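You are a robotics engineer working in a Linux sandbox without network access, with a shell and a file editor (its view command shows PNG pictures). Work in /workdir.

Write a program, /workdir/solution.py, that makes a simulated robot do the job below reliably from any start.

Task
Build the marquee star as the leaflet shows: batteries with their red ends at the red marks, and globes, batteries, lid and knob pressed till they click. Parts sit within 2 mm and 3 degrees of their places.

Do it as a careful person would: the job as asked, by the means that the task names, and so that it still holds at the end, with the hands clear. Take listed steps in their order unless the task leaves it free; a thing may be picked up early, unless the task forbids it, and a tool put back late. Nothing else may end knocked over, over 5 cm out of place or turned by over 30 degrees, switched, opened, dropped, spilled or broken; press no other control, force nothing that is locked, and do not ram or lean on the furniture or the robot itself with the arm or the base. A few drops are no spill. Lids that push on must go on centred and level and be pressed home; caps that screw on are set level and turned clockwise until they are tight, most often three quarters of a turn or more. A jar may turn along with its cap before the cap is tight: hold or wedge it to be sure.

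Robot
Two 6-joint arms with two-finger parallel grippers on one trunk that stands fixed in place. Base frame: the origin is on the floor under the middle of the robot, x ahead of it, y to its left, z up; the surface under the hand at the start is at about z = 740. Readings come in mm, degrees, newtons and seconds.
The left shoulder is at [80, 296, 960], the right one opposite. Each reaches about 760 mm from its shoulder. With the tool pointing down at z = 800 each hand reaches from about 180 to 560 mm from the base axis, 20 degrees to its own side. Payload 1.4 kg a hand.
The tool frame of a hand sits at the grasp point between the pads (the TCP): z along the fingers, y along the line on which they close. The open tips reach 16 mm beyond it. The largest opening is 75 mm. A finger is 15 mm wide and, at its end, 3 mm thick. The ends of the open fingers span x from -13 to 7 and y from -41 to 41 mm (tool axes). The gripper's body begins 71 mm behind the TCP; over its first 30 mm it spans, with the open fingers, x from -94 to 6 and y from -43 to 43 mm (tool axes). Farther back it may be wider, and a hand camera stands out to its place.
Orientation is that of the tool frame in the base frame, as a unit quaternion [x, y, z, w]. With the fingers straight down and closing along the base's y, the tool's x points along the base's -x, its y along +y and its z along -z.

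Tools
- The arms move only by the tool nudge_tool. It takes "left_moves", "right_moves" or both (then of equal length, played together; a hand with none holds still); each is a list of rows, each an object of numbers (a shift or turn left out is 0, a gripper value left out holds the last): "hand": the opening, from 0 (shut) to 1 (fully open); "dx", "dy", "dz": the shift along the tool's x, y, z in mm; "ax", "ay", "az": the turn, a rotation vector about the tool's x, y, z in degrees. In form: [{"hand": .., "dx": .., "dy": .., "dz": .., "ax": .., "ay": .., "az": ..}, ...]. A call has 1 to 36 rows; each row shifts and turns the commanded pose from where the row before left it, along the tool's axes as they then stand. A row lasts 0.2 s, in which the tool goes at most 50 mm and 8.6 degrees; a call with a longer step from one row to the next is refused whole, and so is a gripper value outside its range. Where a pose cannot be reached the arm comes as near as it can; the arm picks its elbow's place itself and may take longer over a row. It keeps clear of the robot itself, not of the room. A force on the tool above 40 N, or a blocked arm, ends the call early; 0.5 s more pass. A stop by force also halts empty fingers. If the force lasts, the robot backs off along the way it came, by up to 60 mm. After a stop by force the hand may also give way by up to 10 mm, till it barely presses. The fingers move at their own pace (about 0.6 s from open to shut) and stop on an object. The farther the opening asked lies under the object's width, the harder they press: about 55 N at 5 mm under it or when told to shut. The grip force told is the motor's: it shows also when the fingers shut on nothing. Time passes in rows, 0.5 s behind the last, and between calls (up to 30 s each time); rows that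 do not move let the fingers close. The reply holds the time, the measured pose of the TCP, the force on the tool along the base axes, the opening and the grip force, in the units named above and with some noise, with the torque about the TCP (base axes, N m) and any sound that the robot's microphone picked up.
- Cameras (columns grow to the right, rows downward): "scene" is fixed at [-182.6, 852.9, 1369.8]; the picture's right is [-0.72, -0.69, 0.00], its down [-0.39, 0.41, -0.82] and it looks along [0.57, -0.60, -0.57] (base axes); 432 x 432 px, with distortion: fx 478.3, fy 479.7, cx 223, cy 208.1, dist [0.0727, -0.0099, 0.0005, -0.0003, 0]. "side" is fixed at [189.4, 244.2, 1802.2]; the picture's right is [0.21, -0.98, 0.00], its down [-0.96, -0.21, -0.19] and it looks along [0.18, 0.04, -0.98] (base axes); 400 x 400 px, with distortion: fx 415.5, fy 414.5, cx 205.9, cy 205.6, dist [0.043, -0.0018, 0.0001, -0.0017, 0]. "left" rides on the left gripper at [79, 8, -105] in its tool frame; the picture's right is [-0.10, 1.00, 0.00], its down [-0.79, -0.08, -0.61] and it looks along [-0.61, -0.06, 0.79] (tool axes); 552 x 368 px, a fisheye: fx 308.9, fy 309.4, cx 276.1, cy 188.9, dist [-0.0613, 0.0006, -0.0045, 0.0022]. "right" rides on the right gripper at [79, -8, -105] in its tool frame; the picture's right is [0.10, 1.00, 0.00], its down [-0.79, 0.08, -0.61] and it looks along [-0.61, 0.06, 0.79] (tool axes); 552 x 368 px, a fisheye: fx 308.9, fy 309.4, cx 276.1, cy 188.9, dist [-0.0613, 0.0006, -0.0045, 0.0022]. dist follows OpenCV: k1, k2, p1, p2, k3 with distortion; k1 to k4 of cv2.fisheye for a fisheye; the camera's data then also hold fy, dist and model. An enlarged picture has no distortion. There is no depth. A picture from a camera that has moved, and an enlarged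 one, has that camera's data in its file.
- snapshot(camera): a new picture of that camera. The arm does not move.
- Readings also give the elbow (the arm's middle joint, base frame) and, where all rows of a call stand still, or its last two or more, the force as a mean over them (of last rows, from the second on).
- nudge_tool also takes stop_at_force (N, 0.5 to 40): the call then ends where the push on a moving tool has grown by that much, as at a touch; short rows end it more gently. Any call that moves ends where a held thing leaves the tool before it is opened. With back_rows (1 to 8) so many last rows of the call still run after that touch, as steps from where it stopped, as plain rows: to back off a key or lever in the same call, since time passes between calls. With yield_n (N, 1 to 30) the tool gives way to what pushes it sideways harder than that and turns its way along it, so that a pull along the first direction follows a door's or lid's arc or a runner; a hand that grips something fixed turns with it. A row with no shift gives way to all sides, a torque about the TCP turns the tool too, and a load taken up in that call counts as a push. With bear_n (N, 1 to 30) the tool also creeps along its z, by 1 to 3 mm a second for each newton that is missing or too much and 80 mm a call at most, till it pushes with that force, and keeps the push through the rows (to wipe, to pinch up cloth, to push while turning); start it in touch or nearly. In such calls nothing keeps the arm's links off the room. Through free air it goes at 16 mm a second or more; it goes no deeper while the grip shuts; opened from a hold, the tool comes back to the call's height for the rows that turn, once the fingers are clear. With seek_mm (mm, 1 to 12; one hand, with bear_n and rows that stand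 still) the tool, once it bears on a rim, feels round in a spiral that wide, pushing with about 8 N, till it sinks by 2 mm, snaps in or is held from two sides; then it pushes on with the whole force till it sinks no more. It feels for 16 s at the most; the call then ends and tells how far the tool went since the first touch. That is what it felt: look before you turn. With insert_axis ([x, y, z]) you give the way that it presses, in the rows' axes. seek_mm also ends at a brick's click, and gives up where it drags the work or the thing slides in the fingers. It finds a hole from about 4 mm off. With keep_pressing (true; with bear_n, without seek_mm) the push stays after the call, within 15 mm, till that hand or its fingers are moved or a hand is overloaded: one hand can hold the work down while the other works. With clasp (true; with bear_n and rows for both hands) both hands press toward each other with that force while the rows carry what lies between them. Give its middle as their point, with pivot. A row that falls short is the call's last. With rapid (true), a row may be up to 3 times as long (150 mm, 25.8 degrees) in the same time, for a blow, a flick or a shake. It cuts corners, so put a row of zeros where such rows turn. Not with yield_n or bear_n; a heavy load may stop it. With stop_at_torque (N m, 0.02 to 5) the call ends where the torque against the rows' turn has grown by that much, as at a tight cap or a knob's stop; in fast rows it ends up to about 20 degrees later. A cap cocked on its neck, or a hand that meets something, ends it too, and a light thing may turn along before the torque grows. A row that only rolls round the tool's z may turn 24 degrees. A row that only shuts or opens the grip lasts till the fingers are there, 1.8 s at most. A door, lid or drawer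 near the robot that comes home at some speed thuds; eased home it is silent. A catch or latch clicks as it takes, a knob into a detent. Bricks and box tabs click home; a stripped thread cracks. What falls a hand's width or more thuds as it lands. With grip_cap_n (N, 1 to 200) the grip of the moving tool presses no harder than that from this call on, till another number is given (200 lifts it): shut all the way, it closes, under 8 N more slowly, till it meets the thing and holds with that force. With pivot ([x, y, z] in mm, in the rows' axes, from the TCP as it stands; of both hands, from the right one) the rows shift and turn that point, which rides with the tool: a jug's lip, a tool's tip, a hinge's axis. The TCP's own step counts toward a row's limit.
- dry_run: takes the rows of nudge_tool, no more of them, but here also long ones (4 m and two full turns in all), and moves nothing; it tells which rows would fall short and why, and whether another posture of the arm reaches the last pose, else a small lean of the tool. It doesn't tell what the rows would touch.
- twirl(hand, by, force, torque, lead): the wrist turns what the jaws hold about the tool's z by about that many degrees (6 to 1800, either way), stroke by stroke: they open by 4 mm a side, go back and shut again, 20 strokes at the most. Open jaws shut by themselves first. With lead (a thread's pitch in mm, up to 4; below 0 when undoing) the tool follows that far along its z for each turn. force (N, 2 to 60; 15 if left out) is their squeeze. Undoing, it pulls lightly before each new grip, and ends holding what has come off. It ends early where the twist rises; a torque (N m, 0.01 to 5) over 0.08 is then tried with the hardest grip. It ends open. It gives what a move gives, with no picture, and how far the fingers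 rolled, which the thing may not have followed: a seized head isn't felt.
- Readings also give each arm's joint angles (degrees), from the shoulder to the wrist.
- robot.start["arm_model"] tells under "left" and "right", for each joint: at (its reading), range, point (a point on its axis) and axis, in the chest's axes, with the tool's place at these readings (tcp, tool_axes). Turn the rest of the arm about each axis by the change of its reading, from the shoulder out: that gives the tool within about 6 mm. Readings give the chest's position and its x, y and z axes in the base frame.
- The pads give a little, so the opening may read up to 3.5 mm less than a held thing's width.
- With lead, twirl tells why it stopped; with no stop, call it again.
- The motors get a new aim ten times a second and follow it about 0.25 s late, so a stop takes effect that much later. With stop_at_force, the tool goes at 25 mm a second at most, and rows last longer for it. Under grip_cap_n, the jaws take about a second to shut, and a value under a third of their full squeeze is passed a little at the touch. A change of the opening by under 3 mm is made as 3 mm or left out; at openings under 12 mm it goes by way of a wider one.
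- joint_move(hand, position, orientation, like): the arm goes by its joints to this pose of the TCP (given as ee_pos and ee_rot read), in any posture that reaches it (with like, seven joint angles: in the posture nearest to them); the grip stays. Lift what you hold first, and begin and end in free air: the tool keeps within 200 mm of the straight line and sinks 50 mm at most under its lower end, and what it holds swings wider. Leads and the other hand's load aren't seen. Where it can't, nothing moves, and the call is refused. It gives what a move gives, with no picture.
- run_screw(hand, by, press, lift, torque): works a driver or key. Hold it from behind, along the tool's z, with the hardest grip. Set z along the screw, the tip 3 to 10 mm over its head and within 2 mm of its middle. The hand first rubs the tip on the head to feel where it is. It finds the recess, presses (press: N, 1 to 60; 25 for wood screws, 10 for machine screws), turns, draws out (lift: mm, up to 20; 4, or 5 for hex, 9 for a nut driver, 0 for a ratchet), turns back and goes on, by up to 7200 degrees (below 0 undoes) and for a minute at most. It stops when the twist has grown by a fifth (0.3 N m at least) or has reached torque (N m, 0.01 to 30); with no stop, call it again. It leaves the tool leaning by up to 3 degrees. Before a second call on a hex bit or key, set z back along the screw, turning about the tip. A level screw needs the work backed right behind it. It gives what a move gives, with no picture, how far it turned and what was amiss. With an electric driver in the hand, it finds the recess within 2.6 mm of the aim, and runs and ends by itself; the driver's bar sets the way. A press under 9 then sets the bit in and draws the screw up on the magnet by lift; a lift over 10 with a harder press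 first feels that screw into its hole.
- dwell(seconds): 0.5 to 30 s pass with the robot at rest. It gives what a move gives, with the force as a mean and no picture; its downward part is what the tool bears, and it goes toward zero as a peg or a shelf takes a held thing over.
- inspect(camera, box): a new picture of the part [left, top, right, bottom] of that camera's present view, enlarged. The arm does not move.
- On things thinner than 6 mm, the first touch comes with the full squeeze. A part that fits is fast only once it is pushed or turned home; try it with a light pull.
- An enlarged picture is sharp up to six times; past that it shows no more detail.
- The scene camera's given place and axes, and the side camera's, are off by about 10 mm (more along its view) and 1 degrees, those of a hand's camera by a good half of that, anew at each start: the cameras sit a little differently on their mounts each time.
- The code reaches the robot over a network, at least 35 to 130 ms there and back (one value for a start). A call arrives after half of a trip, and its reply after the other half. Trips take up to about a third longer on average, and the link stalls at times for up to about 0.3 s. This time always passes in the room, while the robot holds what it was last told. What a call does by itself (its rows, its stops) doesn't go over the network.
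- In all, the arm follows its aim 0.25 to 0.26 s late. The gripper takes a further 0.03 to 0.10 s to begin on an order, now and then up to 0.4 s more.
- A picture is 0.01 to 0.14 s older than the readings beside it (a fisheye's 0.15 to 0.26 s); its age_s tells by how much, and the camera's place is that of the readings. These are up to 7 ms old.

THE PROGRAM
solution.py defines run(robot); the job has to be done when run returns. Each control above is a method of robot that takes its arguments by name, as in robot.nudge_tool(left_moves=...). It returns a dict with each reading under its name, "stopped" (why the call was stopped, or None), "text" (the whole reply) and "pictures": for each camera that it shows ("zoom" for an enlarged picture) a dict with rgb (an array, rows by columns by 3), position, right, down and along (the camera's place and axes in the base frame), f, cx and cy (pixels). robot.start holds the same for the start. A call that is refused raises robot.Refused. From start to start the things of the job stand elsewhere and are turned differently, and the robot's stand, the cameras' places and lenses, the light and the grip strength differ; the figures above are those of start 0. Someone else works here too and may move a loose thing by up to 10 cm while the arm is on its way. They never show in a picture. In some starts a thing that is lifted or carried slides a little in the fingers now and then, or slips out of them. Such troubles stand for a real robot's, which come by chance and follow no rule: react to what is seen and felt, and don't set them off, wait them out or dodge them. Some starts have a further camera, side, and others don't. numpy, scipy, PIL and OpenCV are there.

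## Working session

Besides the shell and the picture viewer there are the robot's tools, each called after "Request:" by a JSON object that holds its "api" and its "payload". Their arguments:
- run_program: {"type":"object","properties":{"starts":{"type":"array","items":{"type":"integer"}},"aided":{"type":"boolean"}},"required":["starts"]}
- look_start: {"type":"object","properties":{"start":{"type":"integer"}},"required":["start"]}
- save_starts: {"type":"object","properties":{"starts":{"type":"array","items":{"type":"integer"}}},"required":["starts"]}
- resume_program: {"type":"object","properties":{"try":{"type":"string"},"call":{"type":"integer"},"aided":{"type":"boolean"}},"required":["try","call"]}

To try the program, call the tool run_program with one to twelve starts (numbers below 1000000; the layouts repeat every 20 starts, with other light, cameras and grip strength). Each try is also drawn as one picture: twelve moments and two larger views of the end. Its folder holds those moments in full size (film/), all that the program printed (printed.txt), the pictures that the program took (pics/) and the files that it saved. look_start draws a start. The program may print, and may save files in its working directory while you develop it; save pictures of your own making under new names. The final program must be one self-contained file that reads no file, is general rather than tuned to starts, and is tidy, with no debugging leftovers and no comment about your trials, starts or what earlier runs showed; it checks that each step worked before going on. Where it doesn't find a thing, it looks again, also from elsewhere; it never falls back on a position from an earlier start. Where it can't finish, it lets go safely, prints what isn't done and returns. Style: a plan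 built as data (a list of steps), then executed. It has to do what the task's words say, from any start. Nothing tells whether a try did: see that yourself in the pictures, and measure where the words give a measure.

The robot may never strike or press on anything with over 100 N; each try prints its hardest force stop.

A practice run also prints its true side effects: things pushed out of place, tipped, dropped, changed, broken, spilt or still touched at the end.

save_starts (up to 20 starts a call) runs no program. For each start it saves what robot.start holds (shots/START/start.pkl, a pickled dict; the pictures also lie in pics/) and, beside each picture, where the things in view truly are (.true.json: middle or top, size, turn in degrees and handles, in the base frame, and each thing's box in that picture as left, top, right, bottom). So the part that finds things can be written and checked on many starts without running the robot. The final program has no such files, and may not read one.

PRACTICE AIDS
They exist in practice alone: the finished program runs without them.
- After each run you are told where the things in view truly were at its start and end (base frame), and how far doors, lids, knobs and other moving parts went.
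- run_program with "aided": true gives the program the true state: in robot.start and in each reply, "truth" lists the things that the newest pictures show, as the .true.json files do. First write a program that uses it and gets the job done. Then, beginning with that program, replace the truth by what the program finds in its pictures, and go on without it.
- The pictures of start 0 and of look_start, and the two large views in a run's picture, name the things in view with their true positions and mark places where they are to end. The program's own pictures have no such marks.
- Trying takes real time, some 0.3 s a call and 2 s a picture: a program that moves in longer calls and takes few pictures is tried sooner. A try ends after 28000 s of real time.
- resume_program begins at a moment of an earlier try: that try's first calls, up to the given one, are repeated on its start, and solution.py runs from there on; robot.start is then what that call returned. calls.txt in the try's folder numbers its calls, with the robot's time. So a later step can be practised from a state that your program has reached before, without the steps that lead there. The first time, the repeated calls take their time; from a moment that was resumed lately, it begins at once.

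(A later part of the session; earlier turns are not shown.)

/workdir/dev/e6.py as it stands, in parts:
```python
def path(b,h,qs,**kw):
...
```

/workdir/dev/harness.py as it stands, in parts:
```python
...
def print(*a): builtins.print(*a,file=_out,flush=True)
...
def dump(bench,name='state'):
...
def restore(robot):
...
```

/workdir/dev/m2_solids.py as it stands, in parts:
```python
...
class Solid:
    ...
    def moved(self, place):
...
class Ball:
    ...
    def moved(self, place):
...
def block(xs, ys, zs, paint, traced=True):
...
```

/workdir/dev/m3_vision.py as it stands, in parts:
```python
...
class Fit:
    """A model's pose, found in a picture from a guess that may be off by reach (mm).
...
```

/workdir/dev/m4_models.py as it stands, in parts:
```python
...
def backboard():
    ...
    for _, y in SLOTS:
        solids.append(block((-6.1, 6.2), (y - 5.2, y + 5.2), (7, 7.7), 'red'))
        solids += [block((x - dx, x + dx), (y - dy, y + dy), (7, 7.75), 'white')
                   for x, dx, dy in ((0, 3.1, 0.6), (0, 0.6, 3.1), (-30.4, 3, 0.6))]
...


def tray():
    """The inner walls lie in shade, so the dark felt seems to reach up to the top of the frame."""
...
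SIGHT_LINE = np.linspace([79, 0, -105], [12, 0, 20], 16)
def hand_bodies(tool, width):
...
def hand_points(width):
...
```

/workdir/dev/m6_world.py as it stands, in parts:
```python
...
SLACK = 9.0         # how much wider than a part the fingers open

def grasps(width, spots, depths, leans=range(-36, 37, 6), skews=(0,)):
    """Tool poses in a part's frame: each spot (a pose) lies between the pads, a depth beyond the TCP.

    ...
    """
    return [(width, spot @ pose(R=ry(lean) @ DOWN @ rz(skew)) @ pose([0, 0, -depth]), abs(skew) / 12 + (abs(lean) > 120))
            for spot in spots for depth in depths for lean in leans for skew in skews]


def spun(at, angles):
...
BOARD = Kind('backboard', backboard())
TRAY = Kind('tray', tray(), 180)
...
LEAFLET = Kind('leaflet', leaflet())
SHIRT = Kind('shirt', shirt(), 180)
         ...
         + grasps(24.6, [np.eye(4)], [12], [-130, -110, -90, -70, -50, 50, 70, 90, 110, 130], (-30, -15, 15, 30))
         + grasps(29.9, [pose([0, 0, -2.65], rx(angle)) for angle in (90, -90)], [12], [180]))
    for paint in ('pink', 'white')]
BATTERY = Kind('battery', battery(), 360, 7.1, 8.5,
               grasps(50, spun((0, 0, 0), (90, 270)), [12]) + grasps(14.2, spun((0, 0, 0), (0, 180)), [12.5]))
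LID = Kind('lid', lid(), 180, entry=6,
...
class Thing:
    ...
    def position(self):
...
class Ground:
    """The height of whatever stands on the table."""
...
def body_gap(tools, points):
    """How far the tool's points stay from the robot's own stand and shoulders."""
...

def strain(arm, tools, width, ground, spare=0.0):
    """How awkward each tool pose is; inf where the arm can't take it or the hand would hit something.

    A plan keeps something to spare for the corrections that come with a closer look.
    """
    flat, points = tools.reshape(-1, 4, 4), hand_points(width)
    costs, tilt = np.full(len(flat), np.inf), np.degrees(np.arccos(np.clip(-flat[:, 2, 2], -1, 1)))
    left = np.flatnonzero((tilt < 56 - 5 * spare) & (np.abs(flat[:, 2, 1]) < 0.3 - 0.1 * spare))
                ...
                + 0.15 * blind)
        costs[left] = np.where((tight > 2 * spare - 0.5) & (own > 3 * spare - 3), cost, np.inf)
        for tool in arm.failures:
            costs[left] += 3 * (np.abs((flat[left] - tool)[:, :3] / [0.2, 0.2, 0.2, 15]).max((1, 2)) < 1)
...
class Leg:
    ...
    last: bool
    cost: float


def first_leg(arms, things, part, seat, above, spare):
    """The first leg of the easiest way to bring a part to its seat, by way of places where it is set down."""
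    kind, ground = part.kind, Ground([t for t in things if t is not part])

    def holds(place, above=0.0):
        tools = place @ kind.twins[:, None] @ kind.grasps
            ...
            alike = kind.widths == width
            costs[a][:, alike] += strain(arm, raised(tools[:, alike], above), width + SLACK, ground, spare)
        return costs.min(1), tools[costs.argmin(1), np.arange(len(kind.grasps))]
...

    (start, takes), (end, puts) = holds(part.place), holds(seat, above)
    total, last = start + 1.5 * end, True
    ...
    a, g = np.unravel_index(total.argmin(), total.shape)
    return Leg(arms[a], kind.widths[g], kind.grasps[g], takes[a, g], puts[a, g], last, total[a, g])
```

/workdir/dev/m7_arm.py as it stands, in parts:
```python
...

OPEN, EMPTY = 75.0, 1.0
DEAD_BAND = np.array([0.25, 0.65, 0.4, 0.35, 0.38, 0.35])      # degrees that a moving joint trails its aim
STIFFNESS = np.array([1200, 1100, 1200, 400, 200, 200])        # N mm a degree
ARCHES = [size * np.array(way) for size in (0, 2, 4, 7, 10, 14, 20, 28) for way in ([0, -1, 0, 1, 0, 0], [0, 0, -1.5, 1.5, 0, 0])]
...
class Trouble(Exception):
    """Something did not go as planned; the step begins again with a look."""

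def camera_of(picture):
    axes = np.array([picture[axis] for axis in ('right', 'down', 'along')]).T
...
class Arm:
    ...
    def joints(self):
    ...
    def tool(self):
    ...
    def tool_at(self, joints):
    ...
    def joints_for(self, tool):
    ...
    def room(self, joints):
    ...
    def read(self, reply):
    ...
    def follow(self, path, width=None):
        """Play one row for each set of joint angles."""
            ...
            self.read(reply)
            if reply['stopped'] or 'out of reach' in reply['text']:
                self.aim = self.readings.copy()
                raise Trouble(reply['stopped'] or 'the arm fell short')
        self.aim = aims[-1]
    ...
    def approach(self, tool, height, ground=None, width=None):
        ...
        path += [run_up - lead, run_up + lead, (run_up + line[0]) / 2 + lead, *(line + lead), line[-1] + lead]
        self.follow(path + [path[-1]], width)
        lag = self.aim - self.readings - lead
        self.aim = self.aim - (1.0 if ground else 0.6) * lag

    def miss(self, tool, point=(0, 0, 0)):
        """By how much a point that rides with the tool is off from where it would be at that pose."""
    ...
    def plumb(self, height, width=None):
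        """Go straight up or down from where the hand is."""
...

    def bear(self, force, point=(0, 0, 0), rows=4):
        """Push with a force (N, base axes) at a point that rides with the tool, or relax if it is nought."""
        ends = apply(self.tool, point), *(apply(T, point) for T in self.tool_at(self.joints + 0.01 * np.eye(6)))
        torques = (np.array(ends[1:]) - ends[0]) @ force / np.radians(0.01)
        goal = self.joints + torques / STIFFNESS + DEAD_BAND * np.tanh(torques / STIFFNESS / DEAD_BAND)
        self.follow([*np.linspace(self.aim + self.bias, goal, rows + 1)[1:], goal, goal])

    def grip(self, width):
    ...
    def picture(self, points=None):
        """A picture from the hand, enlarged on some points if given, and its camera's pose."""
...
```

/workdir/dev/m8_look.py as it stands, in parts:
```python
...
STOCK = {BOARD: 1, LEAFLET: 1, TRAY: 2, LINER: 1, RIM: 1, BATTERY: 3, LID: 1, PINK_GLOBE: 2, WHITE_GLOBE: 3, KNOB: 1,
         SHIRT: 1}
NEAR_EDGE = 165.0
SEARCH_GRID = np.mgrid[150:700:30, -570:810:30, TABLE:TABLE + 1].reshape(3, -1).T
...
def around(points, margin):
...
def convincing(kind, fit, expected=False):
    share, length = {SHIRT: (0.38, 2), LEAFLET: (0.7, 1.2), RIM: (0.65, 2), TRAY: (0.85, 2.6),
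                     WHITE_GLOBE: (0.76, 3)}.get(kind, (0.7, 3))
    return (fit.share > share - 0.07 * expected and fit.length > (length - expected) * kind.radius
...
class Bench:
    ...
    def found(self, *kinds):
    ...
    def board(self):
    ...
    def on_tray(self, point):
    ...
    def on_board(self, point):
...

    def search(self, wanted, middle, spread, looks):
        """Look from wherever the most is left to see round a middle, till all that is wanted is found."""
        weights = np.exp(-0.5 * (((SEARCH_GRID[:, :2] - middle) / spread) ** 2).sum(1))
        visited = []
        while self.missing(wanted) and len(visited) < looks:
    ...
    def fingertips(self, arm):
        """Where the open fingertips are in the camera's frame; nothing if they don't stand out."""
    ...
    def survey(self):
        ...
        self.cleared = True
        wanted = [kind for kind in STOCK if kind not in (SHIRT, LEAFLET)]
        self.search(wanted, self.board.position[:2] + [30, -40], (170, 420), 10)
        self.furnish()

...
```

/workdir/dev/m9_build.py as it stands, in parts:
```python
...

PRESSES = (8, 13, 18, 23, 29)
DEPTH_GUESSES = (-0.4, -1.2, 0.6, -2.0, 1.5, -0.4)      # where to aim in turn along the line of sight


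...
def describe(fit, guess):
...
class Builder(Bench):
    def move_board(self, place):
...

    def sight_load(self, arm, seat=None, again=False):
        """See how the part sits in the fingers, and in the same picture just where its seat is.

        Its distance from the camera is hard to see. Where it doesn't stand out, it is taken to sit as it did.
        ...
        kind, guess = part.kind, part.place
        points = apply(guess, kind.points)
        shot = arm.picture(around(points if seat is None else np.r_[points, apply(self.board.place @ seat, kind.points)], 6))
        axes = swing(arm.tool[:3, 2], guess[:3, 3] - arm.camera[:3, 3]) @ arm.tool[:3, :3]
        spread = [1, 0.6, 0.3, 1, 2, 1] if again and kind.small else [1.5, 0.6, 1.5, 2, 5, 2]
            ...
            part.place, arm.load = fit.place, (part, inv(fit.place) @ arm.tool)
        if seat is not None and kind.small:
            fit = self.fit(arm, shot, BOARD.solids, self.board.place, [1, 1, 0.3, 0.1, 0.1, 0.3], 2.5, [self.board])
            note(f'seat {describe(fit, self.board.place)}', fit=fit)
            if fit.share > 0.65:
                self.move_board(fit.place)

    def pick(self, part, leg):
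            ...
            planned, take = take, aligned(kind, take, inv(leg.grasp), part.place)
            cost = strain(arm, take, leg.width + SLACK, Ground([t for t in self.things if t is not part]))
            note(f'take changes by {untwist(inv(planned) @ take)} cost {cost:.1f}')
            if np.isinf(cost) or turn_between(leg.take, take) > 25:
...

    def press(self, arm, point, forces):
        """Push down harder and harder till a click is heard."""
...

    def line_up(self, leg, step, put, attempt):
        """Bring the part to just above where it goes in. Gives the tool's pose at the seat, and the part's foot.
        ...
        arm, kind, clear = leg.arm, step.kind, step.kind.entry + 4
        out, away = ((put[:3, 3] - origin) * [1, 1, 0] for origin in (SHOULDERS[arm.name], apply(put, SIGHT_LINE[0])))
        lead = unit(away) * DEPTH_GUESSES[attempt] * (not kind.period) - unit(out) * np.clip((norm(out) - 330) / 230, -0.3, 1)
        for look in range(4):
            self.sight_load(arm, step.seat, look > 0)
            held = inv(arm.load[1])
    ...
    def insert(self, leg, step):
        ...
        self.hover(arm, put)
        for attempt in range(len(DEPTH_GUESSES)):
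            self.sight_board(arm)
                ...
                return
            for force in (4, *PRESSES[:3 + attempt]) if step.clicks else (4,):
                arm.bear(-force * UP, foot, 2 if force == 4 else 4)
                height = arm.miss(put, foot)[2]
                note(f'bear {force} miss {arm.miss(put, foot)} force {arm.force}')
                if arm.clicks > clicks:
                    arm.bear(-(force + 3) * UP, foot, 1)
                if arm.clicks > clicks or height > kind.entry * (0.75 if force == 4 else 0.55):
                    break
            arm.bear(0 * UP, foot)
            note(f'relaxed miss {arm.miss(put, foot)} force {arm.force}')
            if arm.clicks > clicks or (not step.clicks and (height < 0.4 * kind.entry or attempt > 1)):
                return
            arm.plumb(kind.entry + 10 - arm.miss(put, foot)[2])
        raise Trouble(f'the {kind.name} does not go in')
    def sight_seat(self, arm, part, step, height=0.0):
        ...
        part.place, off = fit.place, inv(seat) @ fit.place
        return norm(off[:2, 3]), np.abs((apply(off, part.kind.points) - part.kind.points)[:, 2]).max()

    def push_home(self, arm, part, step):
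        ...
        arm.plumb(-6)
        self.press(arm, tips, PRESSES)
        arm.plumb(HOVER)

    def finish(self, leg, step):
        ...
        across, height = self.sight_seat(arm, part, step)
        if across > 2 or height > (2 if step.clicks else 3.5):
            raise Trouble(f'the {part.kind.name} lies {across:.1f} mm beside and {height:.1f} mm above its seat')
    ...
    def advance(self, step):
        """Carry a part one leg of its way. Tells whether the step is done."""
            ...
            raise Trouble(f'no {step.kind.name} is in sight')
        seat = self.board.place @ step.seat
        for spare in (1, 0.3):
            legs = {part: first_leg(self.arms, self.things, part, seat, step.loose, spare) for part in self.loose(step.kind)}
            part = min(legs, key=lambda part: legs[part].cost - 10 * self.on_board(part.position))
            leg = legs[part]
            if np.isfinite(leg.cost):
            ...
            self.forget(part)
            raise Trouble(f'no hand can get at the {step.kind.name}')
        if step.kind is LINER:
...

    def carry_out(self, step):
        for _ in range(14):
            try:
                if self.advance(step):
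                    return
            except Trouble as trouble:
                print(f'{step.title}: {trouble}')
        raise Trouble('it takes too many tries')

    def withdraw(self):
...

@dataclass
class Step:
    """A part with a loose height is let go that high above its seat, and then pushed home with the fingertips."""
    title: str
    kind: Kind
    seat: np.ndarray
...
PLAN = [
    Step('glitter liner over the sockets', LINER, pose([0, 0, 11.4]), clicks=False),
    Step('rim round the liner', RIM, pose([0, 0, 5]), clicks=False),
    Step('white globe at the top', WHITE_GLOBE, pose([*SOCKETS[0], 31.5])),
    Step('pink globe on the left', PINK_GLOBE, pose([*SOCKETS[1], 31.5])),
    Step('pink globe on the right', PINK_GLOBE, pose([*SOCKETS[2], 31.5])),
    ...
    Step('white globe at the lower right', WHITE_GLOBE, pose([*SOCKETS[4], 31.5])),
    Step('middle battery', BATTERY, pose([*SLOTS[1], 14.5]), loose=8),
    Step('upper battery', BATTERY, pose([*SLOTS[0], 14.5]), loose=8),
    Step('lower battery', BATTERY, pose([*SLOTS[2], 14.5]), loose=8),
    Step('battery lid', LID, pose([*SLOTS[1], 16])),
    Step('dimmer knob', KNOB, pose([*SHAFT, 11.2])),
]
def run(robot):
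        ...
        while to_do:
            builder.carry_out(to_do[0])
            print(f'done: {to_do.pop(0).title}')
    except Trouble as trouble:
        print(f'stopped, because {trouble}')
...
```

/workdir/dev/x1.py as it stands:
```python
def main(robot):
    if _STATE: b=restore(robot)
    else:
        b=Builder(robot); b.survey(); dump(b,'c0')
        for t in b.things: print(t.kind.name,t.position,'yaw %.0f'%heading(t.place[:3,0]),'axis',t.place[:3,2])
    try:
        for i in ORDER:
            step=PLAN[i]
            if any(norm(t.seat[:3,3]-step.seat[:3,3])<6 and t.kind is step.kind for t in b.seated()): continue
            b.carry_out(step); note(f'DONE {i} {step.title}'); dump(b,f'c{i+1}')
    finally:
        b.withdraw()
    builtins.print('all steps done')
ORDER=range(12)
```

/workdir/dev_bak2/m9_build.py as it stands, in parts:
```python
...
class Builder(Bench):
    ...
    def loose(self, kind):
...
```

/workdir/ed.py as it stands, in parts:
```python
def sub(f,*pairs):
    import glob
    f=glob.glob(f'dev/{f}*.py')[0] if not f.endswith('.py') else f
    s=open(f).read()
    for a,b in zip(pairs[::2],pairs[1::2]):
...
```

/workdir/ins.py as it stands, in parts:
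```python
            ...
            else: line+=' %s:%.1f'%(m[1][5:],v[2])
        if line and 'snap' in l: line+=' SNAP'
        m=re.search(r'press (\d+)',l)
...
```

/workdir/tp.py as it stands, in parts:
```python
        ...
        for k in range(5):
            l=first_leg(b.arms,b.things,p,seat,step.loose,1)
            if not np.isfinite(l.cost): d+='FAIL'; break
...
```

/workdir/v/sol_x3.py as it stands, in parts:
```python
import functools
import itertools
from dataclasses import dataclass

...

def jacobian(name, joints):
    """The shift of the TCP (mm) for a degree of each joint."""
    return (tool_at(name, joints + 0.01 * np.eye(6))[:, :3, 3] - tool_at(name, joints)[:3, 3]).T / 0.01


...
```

View /workdir/v/a.png

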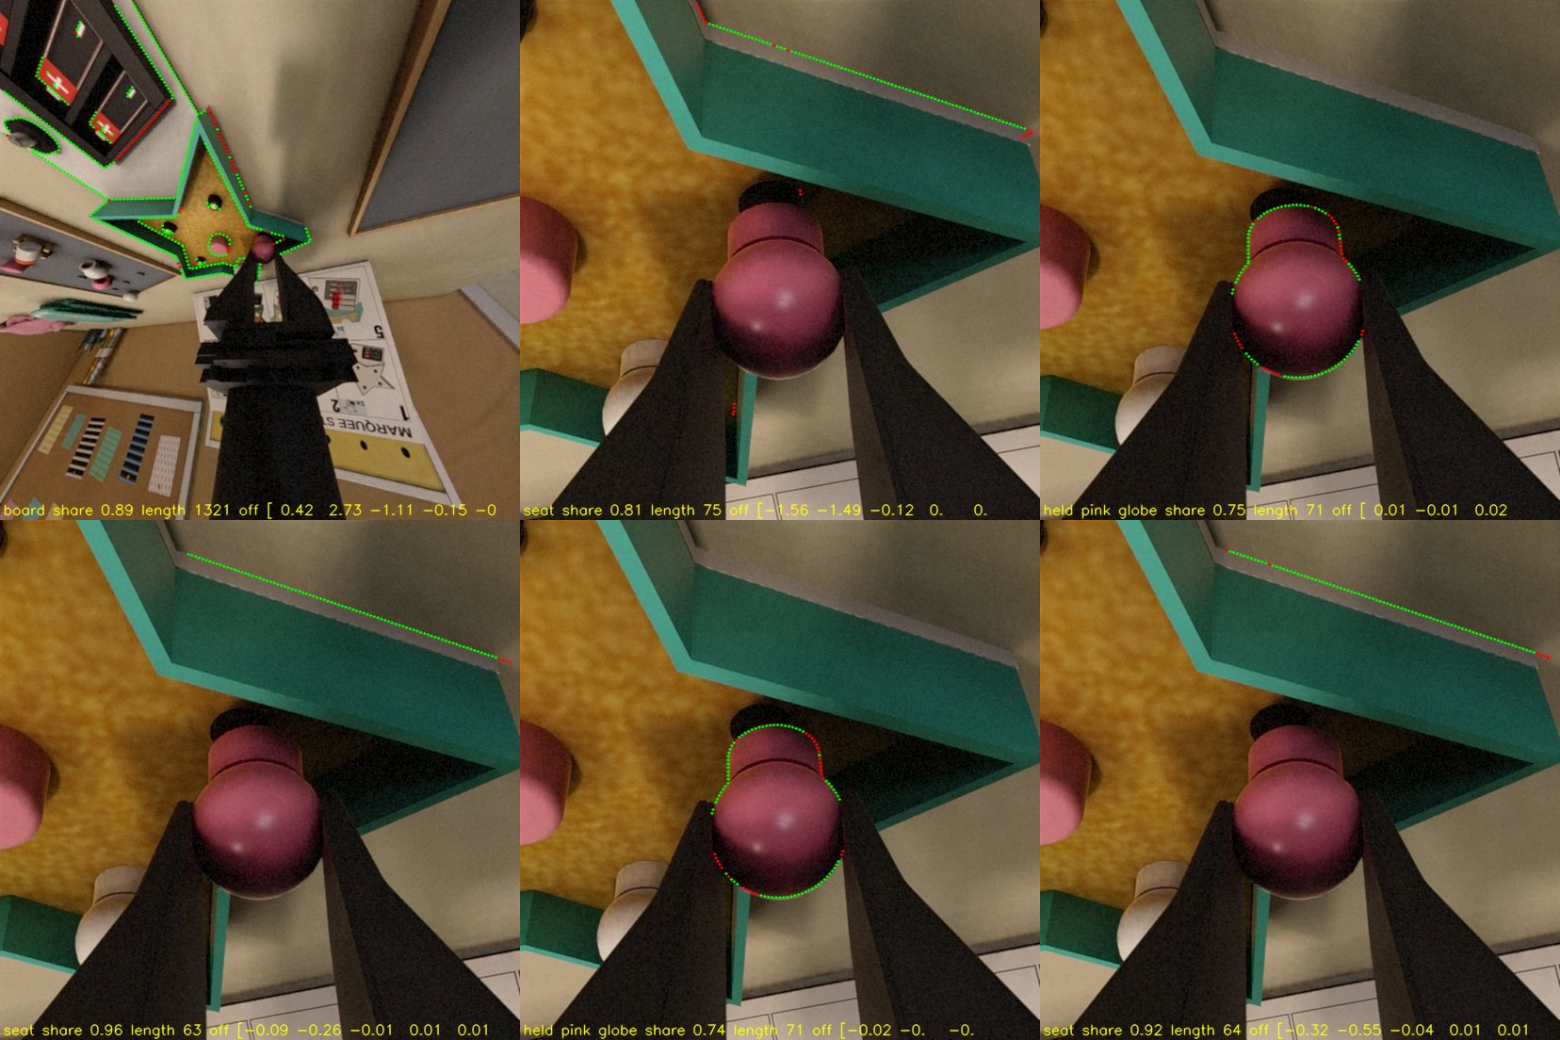

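```bash
cd /workdir && cat > te3.py <<'EOF'
exec(open('off.py').read())
import re
res=[]
for run in sorted(x[5:] for x in glob.glob(f'runs/{sys.argv[1]}*')):
    F=fits_of(run); out=open(f'runs/{run}/out.txt').read()
    done={int(m[2]):int(m[1]) for m in re.finditer(r'^ *(\d+) +\S+ DONE (\d+)',out,re.M)}
    L=[x for x in pickle.load(open(f'runs/{run}/log.pkl','rb')) if x[0]!='fit']
    for i in (2,3,4,5,6,11):
        if i not in done: continue
        b=bench_of(f'{run}/c{i}'); step=PLAN[i]; nm=step.kind.name.split()[-1]
        fs=[f for f in F.values() if done[i-1]<f['call']<=done[i]]
        wide=None
        for k,f in enumerate(fs):
            if f['text'].startswith('board share'): wide=f['place']; cur=[wide]*3
            if f['text'].startswith('held') and wide is not None and f['truth']:
                arm=[a for a in b.arms if a.name==f['hand']][0]; tool=f['camera']@inv(arm.mount); view=view_of(run,f); held=f['place']
                seatp=(wide@step.seat)[:3,3]
                if norm((held[:3,3]-seatp)[:2])>8: continue
                def near(tr,p): return min((np.array(t['centre']) for t in tr if nm in t['name']),key=lambda c:norm(c-p))
                tp=near(f['truth'],held[:3,3]); ts=near(L[done[i]-1][2]['truth'],seatp)
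                hand=hand_bodies(tool,f['reply'][arm.name+'_width'])+[(step.kind.solids,held)]
                seated=[s.moved(t.seat) for t in b.seated() for s in t.kind.solids]
                f1=Fit(view,f['camera'],BOARD.solids,cur[1],[1,1,.3,.1,.1,.3],hand+[(seated,cur[1])],2.5)
                if f1.share>.65: cur[1]=f1.place
                f2=Fit(view,f['camera'],BOARD.solids+seated,cur[2],[1,1,.3,.1,.1,.3],hand,2.5)
                if f2.share>.65: cur[2]=f2.place
                h=held[2,3]-seatp[2]
                if h<20:
                    ax=unit((tool[:3,3]-f['camera'][:3,3])*[1,1,0])[:2]; R=np.array([ax,[-ax[1],ax[0]]])
                    c=apply(held,[0,0,-2.6 if nm=='globe' else 8])
                    e=[R@((c-apply(p@step.seat,[0,0,0]))[:2]-(tp-ts)[:2]) for p in cur]
                    res.append(np.r_[int(run.split('start')[1]),i,np.concatenate(e),f1.share,f1.length,f2.share,f2.length])
A=np.array(res); key=A[:,0]*100+A[:,1]; M=np.array([A[key==k].mean(0) for k in np.unique(key)])
print(M); print('mean',M[:,2:8].mean(0),'sd',M[:,2:8].std(0),'max',np.abs(M[:,2:8]-M[:,2:8].mean(0)).max(0))
EOF
python3 te3.py 027
```

```text
[[  0.     2.    -0.71   0.66  -0.77   0.1   -0.41   0.06   0.79  84.74   0.73 201.17]
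 [  0.     3.    -0.04  -0.03   0.2   -0.22  -0.14  -0.1    0.     0.     0.88 291.12]
 [  0.     4.    -0.34  -0.16  -0.14  -0.18  -0.22  -0.18   0.     0.     0.89 240.91]
 [  0.     5.    -0.53  -0.23  -0.35  -0.24  -0.9   -0.03   0.97  20.19   0.79 311.64]
 [  0.     6.    -1.     0.43  -1.04   0.28  -1.12   0.06   0.     0.     0.86 293.19]
 [  0.    11.     1.02  -0.95   1.32  -1.03   1.36  -1.     0.69 220.3    0.69 358.  ]
 [  1.     2.     0.04   0.09  -0.23  -0.49  -0.28  -0.46   0.     0.     0.75 259.76]
 [  1.     3.     0.54   0.71   0.3    0.37   0.49   0.67   0.     0.     0.82 293.74]
 [  1.     4.    -0.02   0.05  -0.02   0.05  -0.3   -0.25   0.     0.     0.78 249.71]
 [  1.     5.    -1.09   0.61  -1.2    0.66  -0.93   0.79   1.    17.21   0.85 309.65]
 [  1.     6.    -0.9    0.69  -0.94   0.52  -0.91   0.4    0.55  15.05   0.73 304.  ]
 [  1.    11.     0.45  -4.08   0.53  -4.25   0.53  -4.4    0.91 236.86   0.86 327.02]
 [  2.     2.    -1.26  -0.02  -1.81  -0.19  -1.31  -0.03   0.8   89.57   0.71 346.64]
 [  2.     3.    -0.81   0.02   0.24  -0.27  -0.37   0.11   0.64  69.71   0.73 333.3 ]
 [  3.     2.    -2.19   0.22  -1.89   0.31  -2.23   0.47   0.85  56.57   0.72 305.97]
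 [  3.     3.    -0.76   0.18  -0.72  -0.48  -0.62   0.23   0.     0.     0.85 287.46]
 [  3.     4.    -0.68   0.15  -0.98  -0.21  -0.68   0.15   0.     0.     0.65 244.51]
 [  3.     5.    -1.51   0.84  -0.81   0.35  -1.32   0.34   1.    24.16   0.77 319.14]
 [  3.     6.    -1.05   0.7   -1.23   1.53  -0.9    0.98   0.79  11.89   0.78 297.51]
 [  3.    11.    -0.91  -0.41  -0.83  -0.75  -0.68  -0.82   0.92 132.19   0.85 263.82]
 [  4.     2.    -0.87  -0.2   -0.87  -0.2   -1.08  -0.32   0.52  81.09   0.79 396.31]
 [  4.     3.     0.66   0.09   0.8   -0.01   0.15   0.17   1.    10.53   0.77 410.57]
 [  4.     4.     0.22  -0.65   0.26  -0.6    0.    -0.42   0.     0.     0.78 269.9 ]
 [  4.     5.    -0.91   0.13  -0.97  -0.07  -0.97  -0.05   1.    12.93   0.85 304.91]
 [  4.     6.    -1.44   0.72  -1.1    0.48  -1.21   0.46   0.83  16.29   0.79 299.01]
 [  4.    11.     0.3    1.06  -0.25   0.42   0.06   0.47   0.97 257.67   0.82 597.87]
 [  6.     2.     1.75  -0.33   1.07  -0.06   1.75  -0.33   0.92   8.28   0.61 225.05]
 [  6.     3.    -0.17  -0.34   1.9   -1.58   0.13   0.07   0.81  64.98   0.7  445.44]
 [  6.     4.    -0.92   0.24  -1.85  -0.27  -0.92   0.24   0.97  62.68   0.61 383.56]
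 [  6.     5.    -0.54   0.83  -0.36   0.09  -0.49   0.28   0.96  40.96   0.71 341.79]
 [  6.     6.    -0.13  -0.29  -0.61  -0.6   -0.01   0.11   0.     0.     0.69 328.43]
 [  6.    11.    -0.12   0.19   0.21   0.24   0.42   0.19   0.94 115.5    0.89 250.93]]
mean [-0.44  0.03 -0.38 -0.2  -0.41 -0.07] sd [0.79 0.87 0.89 0.91 0.79 0.88] max [2.18 4.11 2.28 4.06 2.16 4.33]
```

```bash
cd /workdir && cat > /tmp/e.py <<'EOF'
exec(open('ed.py').read())
sub('m1',"import functools\nimport itertools\n","import contextlib\nimport functools\nimport itertools\nimport re\n")
sub('m4',"""        solids.append(block((-6.1, 6.2), (y - 5.2, y + 5.2), (7, 7.7), 'red'))
""","""        solids += [block((-6.1, 6.2), (y - 5.2, y + 5.2), (7, 7.7), 'red'),
                   block((-19, -11), (y - 5, y + 5), (12.5, 12.8), 'black', False)]
""")
sub('m5','''def jacobian(name, joints):
    """The shift of the TCP (mm) for a degree of each joint."""
    return (tool_at(name, joints + 0.01 * np.eye(6))[:, :3, 3] - tool_at(name, joints)[:3, 3]).T / 0.01
''','''def jacobian(name, joints, point=(0, 0, 0)):
    """The shift (mm) of a point that rides with the tool for a degree of each joint."""
    nudged = joints[..., None, :] + 0.01 * np.eye(7, 6)
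    points = (tool_at(name, nudged.reshape(-1, 6)) @ [*point, 1])[:, :3].reshape(*nudged.shape[:-1], 3)
    return (points[..., :6, :] - points[..., 6:, :]).swapaxes(-1, -2) / 0.01
''')
sub('m6',"def grasps(width, spots, depths, leans=range(-36, 37, 6), skews=(0,)):","def grasps(width, spots, depths, leans=range(-36, 37, 6), skews=(0,), cost=0.0):",
"""abs(skew) / 12 + (abs(lean) > 120))
            for spot""","""
             cost + abs(skew) / 12 + (abs(lean) > 120))
            for spot""",
"pose([0, 0, -depth]), \n","pose([0, 0, -depth]),\n",
"[12], [180]))","[12], [0], cost=1))",
"""               grasps(50, spun((0, 0, 0), (90, 270)), [12]) + grasps(14.2, spun((0, 0, 0), (0, 180)), [12.5]))""",
"""               grasps(50, spun((0, 0, 0), (90, 270)), [12]) + grasps(50, spun((0, 0, 0), (90, 270)), [14], cost=1)
               + grasps(14.2, spun((0, 0, 0), (0, 180)), [12.5], cost=6))""",
'''def strain(arm, tools, width, ground, spare=0.0):
    """How awkward each tool pose is; inf where the arm can't take it or the hand would hit something.

    A plan keeps something to spare for the corrections that come with a closer look.
    """
    flat, points = tools.reshape(-1, 4, 4), hand_points(width)
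''','''def strain(arm, tools, width, ground, spare=0.0, pressing=False):
    """How awkward each tool pose is; inf where the arm can't take it or the hand would hit something.

    A plan keeps something to spare for the corrections that come with a closer look; with less than nothing
    to spare the fingertips may touch down. To press, the arm must be able to aim well beyond the pose.
    """
    flat, points, least, spare = tools.reshape(-1, 4, 4), hand_points(width), 2 * spare - 0.5, max(spare, 0)
''',
"""        costs[left] = np.where((tight > 2 * spare - 0.5) & (own > 3 * spare - 3), cost, np.inf)
""","""        if pressing:
            aims = joints + arm.give(joints, -15 * UP)
            cost += np.clip(2 - body_gap(tool_at(arm.name, aims - arm.bias), points[::3]), 0, 10)
            cost += np.clip(-arm.room(aims).min(1), 0, 6)
        costs[left] = np.where((tight > least) & (own > 3 * spare - 3), cost, np.inf)
""",
"""    cost: float


def first_leg(arms, things, part, seat, above, spare):
""","""    cost: float
    spare: float


def first_leg(arms, things, part, seat, spare):
""",
"""    def holds(place, above=0.0):""","""    def holds(place, pressing=False):""",
"""strain(arm, raised(tools[:, alike], above), width + SLACK, ground, spare)""","""strain(arm, tools[:, alike], width + SLACK, ground, spare, pressing)""",
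"holds(seat, above)","holds(seat, kind.small)",
"last, total[a, g])","last, total[a, g], spare)",
)
sub('m7','''def camera_of(''','''class Blocked(Trouble):
    """No hand can get at a part as things lie."""


def camera_of(''',
"""            if reply['stopped'] or 'out of reach' in reply['text']:
                self.aim = self.readings.copy()
""","""            short = re.search(r'out of reach.*?row (\\d+)', reply['text'])
            if reply['stopped'] or short:
                pushing = not reply['stopped'] and norm(self.force) > TOUCH
                self.aim = aims[first + int(short[1]) - 1] if pushing else self.readings.copy()
""",
"OPEN, EMPTY = 75.0, 1.0\n","OPEN, EMPTY = 75.0, 1.0\nTOUCH = 4.0                                                    # a force (N) that friction doesn't account for\n",
"""        self.follow(path + [path[-1]], width)
        lag""","""        self.follow(path + [path[-1]], width)
        if self.miss(tool)[2] > 3 and self.force[2] > TOUCH:
            raise Trouble('something is in the way of the hand')
        lag""",
'''    def bear(self, force, point=(0, 0, 0), rows=4):
        """Push with a force (N, base axes) at a point that rides with the tool, or relax if it is nought."""
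        ends = apply(self.tool, point), *(apply(T, point) for T in self.tool_at(self.joints + 0.01 * np.eye(6)))
        torques = (np.array(ends[1:]) - ends[0]) @ force / np.radians(0.01)
        goal = self.joints + torques / STIFFNESS + DEAD_BAND * np.tanh(torques / STIFFNESS / DEAD_BAND)
        self.follow([*np.linspace(self.aim + self.bias, goal, rows + 1)[1:], goal, goal])
''','''    def give(self, joints, force, point=(0, 0, 0)):
        """How far the joints' aims must lie ahead for a force (N, base axes) at a point that rides with the tool."""
        angles = np.degrees(force @ jacobian(self.name, joints, point)) / STIFFNESS
        return angles + DEAD_BAND * np.tanh(angles / DEAD_BAND)

    def bear(self, force, point=(0, 0, 0)):
        """Push down with a force (N), or relax if it is nought."""
        goal = self.joints + self.give(self.joints, -force * UP, point)
        self.follow([*self.steps([goal], 6 if force else 18), goal, goal])

    def press(self, point, forces, ceiling=np.inf):
        """Push down harder and harder till a click is heard, unless the point stays above a height."""
        clicks = self.clicks
        with contextlib.suppress(Trouble):
            for force in forces:
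                self.bear(force, point)
                note(f'bear {force} z {apply(self.tool, point)[2]:.1f} ceiling {ceiling:.1f} force {self.force}')
                if self.clicks > clicks or apply(self.tool, point)[2] > ceiling:
                    break
        self.bear(0)
''')
sub('m8',"""        wanted = [kind for kind in STOCK if kind not in (SHIRT, LEAFLET)]
        self.search(wanted, self.board.position[:2] + [30, -40], (170, 420), 10)
""","""        self.search([TRAY], self.board.position[:2], (120, 420), 10)
        trays = np.array([tray.position[:2] for tray in self.found(TRAY)])
        self.search(PARTS, trays if len(trays) else self.board.position[:2], (110, 130), 10)
""",
"""NEAR_EDGE = 165.0""","""PARTS = [kind for kind in STOCK if len(kind.grasps)]
NEAR_EDGE = 165.0""",
'''    def search(self, wanted, middle, spread, looks):
        """Look from wherever the most is left to see round a middle, till all that is wanted is found."""
        weights = np.exp(-0.5 * (((SEARCH_GRID[:, :2] - middle) / spread) ** 2).sum(1))
''','''    def search(self, wanted, middles, spread, looks):
        """Look from wherever the most is left to see round some middles, till all that is wanted is found."""
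        weights = np.exp(-0.5 * (((SEARCH_GRID[:, :2] - np.reshape(middles, (-1, 1, 2))) / spread) ** 2).sum(2)).max(0)
''')
sub('m9',"""PRESSES = (8, 13, 18, 23, 29)
DEPTH_GUESSES = (-0.4, -1.2, 0.6, -2.0, 1.5, -0.4)      # where to aim in turn along the line of sight
""","""PRESSES = (4, 8, 13, 18, 23)
GUESSES = ((-0.4, 0), (-1.3, 0), (0.8, 0), (-0.4, 1.3), (-0.4, -1.3), (-2.3, 0), (1.9, 0))  # along and across the sight
""",
'''    def sight_load(self, arm, seat=None, again=False):
        """See how the part sits in the fingers, and in the same picture just where its seat is.
''','''    def sight_load(self, arm, again=False):
        """See how the part sits in the fingers.
''',
"""        points = apply(guess, kind.points)
        shot = arm.picture(around(points if seat is None else np.r_[points, apply(self.board.place @ seat, kind.points)], 6))
""","""        shot = arm.picture(around(apply(guess, kind.points), 10))
""",
"""        if seat is not None and kind.small:
            fit = self.fit(arm, shot, BOARD.solids, self.board.place, [1, 1, 0.3, 0.1, 0.1, 0.3], 2.5, [self.board])
            note(f'seat {describe(fit, self.board.place)}', fit=fit)
            if fit.share > 0.65:
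                self.move_board(fit.place)
""","",
"Ground([t for t in self.things if t is not part]))\n","Ground([t for t in self.things if t is not part]), leg.spare - 1)\n",
"""        out, away = ((put[:3, 3] - origin) * [1, 1, 0] for origin in (SHOULDERS[arm.name], apply(put, SIGHT_LINE[0])))
        lead = unit(away) * DEPTH_GUESSES[attempt] * (not kind.period) - unit(out) * np.clip((norm(out) - 330) / 230, -0.3, 1)
""","""        out, away = ((put[:3, 3] - origin) * [1, 1, 0] for origin in (SHOULDERS[arm.name], apply(put, SIGHT_LINE[0])))
        lead = rz(heading(away)) @ [*GUESSES[attempt], 0] - unit(out) * np.clip((norm(out) - 330) / 230, -0.3, 1)
""",
"self.sight_load(arm, step.seat, look > 0)","self.sight_load(arm, look > 0)",
"range(len(DEPTH_GUESSES))","range(len(GUESSES))",
"""            for force in (4, *PRESSES[:3 + attempt]) if step.clicks else (4,):
                arm.bear(-force * UP, foot, 2 if force == 4 else 4)
                height = arm.miss(put, foot)[2]
                note(f'bear {force} miss {arm.miss(put, foot)} force {arm.force}')
                if arm.clicks > clicks:
                    arm.bear(-(force + 3) * UP, foot, 1)
                if arm.clicks > clicks or height > kind.entry * (0.75 if force == 4 else 0.55):
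                    break
            arm.bear(0 * UP, foot)
            note(f'relaxed miss {arm.miss(put, foot)} force {arm.force}')
""","""            arm.press(foot, PRESSES[:4 + attempt if step.clicks else 1], apply(put, foot)[2] + 0.65 * kind.entry)
            height = arm.miss(put, foot)[2]
            note(f'relaxed miss {arm.miss(put, foot)} force {arm.force}')
""",
"(height < 0.4 * kind.entry or attempt > 1)","(height < 0.45 * kind.entry or attempt > 1)",
"arm.plumb(kind.entry + 10 - arm.miss(put, foot)[2])","arm.plumb(kind.entry + 10 - height)",
"np.abs((apply(off, part.kind.points) - part.kind.points)[:, 2]).max()","(apply(off, part.kind.points) - part.kind.points)[:, 2].max()",
"        self.press(arm, tips, PRESSES)\n","        arm.press(tips, PRESSES[1:4])\n",
"height > (2 if step.clicks else 3.5)","height > (2 if step.clicks else 4)",
"""        seat = self.board.place @ step.seat
        for spare in (1, 0.3):
            legs = {part: first_leg(self.arms, self.things, part, seat, step.loose, spare) for part in self.loose(step.kind)}
            part = min(legs, key=lambda part: legs[part].cost - 10 * self.on_board(part.position))
""","""        seat, parts = raised(self.board.place @ step.seat, step.loose), self.loose(step.kind)
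        parts = [part for part in parts if self.on_board(part.position)] or parts
        for spare in (1, 0.3, -1):
            legs = {part: first_leg(self.arms, self.things, part, seat, spare) for part in parts}
            part = min(legs, key=lambda part: legs[part].cost)
""",
"raise Trouble(f'no hand can get at","raise Blocked(f'no hand can get at",
'''    def carry_out(self, step):
        for _ in range(14):
            try:
                if self.advance(step):
                    return
            except Trouble as trouble:
                print(f'{step.title}: {trouble}')
''','''    def carry_out(self, steps):
        """Do one of some steps whose order is free, the first if it can be done. Gives that step."""
        for _ in range(20):
            try:
                if self.advance(steps[0]):
                    return steps[0]
            except Trouble as trouble:
                print(f'{steps[0].title}: {trouble}')
                if isinstance(trouble, Blocked):
                    steps = steps[1:] + steps[:1]
''',
'''@dataclass
class Step:
    """A part with a loose height is let go that high above its seat, and then pushed home with the fingertips."""
    title: str
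''','''@dataclass(eq=False)
class Step:
    """Within a stage the order is free. A part with a loose height is let go that high above its seat, and then
    pushed home with the fingertips."""
    stage: int
    title: str
''',
"Step('glitter","Step(1, 'glitter","Step('rim","Step(2, 'rim","Step('white","Step(3, 'white","Step('pink","Step(3, 'pink",
"Step('middle","Step(4, 'middle","Step('upper","Step(4, 'upper","Step('lower","Step(4, 'lower","Step('battery lid","Step(5, 'battery lid","Step('dimmer","Step(6, 'dimmer",
"""            builder.carry_out(to_do[0])
            print(f'done: {to_do.pop(0).title}')
""","""            step = builder.carry_out([step for step in to_do if step.stage == to_do[0].stage])
            to_do.remove(step)
            print(f'done: {step.title}')
""")
s=open('dev/m9_build.py').read(); a=s.index('    def press(self, arm'); b=s.index('    def line_up'); open('dev/m9_build.py','w').write(s[:a]+s[b:])
open('dev/x1.py','w').write('''def main(robot):
    if _STATE: b=restore(robot)
    else:
        b=Builder(robot); b.survey(); dump(b,'c0')
        for t in b.things: print(t.kind.name,t.position,'yaw %.0f'%heading(t.place[:3,0]),'axis',t.place[:3,2])
    todo=[s for s in PLAN if not any(norm(t.seat[:3,3]-s.seat[:3,3])<6 and t.kind is s.kind for t in b.seated())]
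    try:
        while todo:
            step=b.carry_out([s for s in todo if s.stage==todo[0].stage]); todo.remove(step); i=11-len(todo)
            note(f'DONE {i} {step.title}'); dump(b,f'c{i+1}')
    finally:
        b.withdraw()
    builtins.print('all steps done')
''')
sub('tp.py',"p,seat,step.loose,1)","p,raised(seat,step.loose),1)")
sub('ins.py',"""(down|bear \\d+) miss""","(down) miss","""        if line and 'snap'""","""        m=re.search(r'bear (\\d+) z (\\S+) ceiling (\\S+)',l)
        if m and line: line+=' %s:%.1f'%(m[1],float(m[2])-(float(m[3]) if m[3]!='inf' else 760))
        if line and 'snap'""")
EOF
python3 /tmp/e.py; python3 build.py x1; cat > /tmp/t.py <<'EOF'
exec(open('off.py').read())
tilt=lambda T:round(angle_between(T[:3,2],-UP))
for s in (0,1,3,4,6):
  for i in (7,9,10,11):
    b=bench_of(f'027_start{s}/c{i}'); step=PLAN[i]; seat=raised(b.board.place@step.seat,step.loose)
    for a in b.arms: a.failures=[]
    p=b.loose(step.kind)[0]
    if b.on_tray(p.position) and p.position[2]<750 and i<10: p.place[2,3]=760.1
    t0=time.time(); d=f'{s} {i} {p.position.round()}: '
    for k in range(5):
        l=first_leg(b.arms,b.things,p,seat,1)
        if not np.isfinite(l.cost): d+='FAIL'; break
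        d+=f'{l.cost:.1f} w{l.width} {l.arm.name[0].upper()}{tilt(l.take)}>{tilt(l.put)} '
        p.place=l.put@inv(l.grasp)
        if l.last: d+=f'J3 {l.arm.joints_for(l.put)[2]:.0f}'; break
    print(d,'%.1fs'%(time.time()-t0),flush=True)
EOF
python3 /tmp/t.py
```

```text
1920 lines
0 7 [380.  65. 760.]: 0.9 w50.0 L2>0 J3 118 0.1s
0 9 [426.  67. 760.]: 0.8 w50.0 L1>0 J3 124 0.1s
0 10 [357. -43. 746.]: 0.1 w26 L5>6 J3 125 0.1s
0 11 [411. -38. 740.]: FAIL 0.2s
1 7 [ 240. -109.  760.]: 2.3 w50.0 L6>6 J3 135 0.1s
1 9 [ 326. -121.  760.]: 7.5 w50.0 R1>0 3.6 w50.0 L12>12 J3 134 3.4s
1 10 [ 245. -189.  746.]: 1.3 w6 R18>18 J3 63 0.1s
1 11 [ 262. -257.  746.]: 0.4 w18 R6>6 J3 65 0.2s
3 7 [ 401. -136.  760.]: 2.8 w50.0 R18>18 J3 65 0.1s
3 9 [ 445. -135.  760.]: 2.5 w50.0 R12>12 J3 63 0.1s
3 10 [ 409. -235.  746.]: 0.8 w6 R18>18 J3 70 0.1s
3 11 [ 478. -224.  746.]: 0.1 w18 R1>0 J3 78 0.1s
4 7 [373. -18. 760.]: 0.8 w50.0 L1>0 J3 119 0.1s
4 9 [329. -24. 760.]: 2.3 w50.0 L1>0 J3 125 0.1s
4 10 [ 355. -131.  746.]: 1.1 w6 L18>18 J3 132 0.1s
4 11 [ 448. -151.  746.]: 2.1 w18 R29>30 J3 65 0.2s
6 7 [ 376. -166.  760.]: 3.3 w50.0 R24>24 J3 69 0.1s
6 9 [387.  81. 753.]: FAIL 0.1s
6 10 [ 408. -267.  740.]: 1.2 w6 R23>24 J3 71 0.1s
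6 11 [ 468. -242.  740.]: FAIL 0.1s
```

```bash
cd /workdir && cat > /tmp/e.py <<'EOF'
exec(open('ed.py').read())
sub('m8',"WHITE_GLOBE: (0.76, 3)}","WHITE_GLOBE: (0.76, 3), BATTERY: (0.7, 3.5)}")
EOF
python3 /tmp/e.py; python3 build.py x1
```

```text
1920 lines
```

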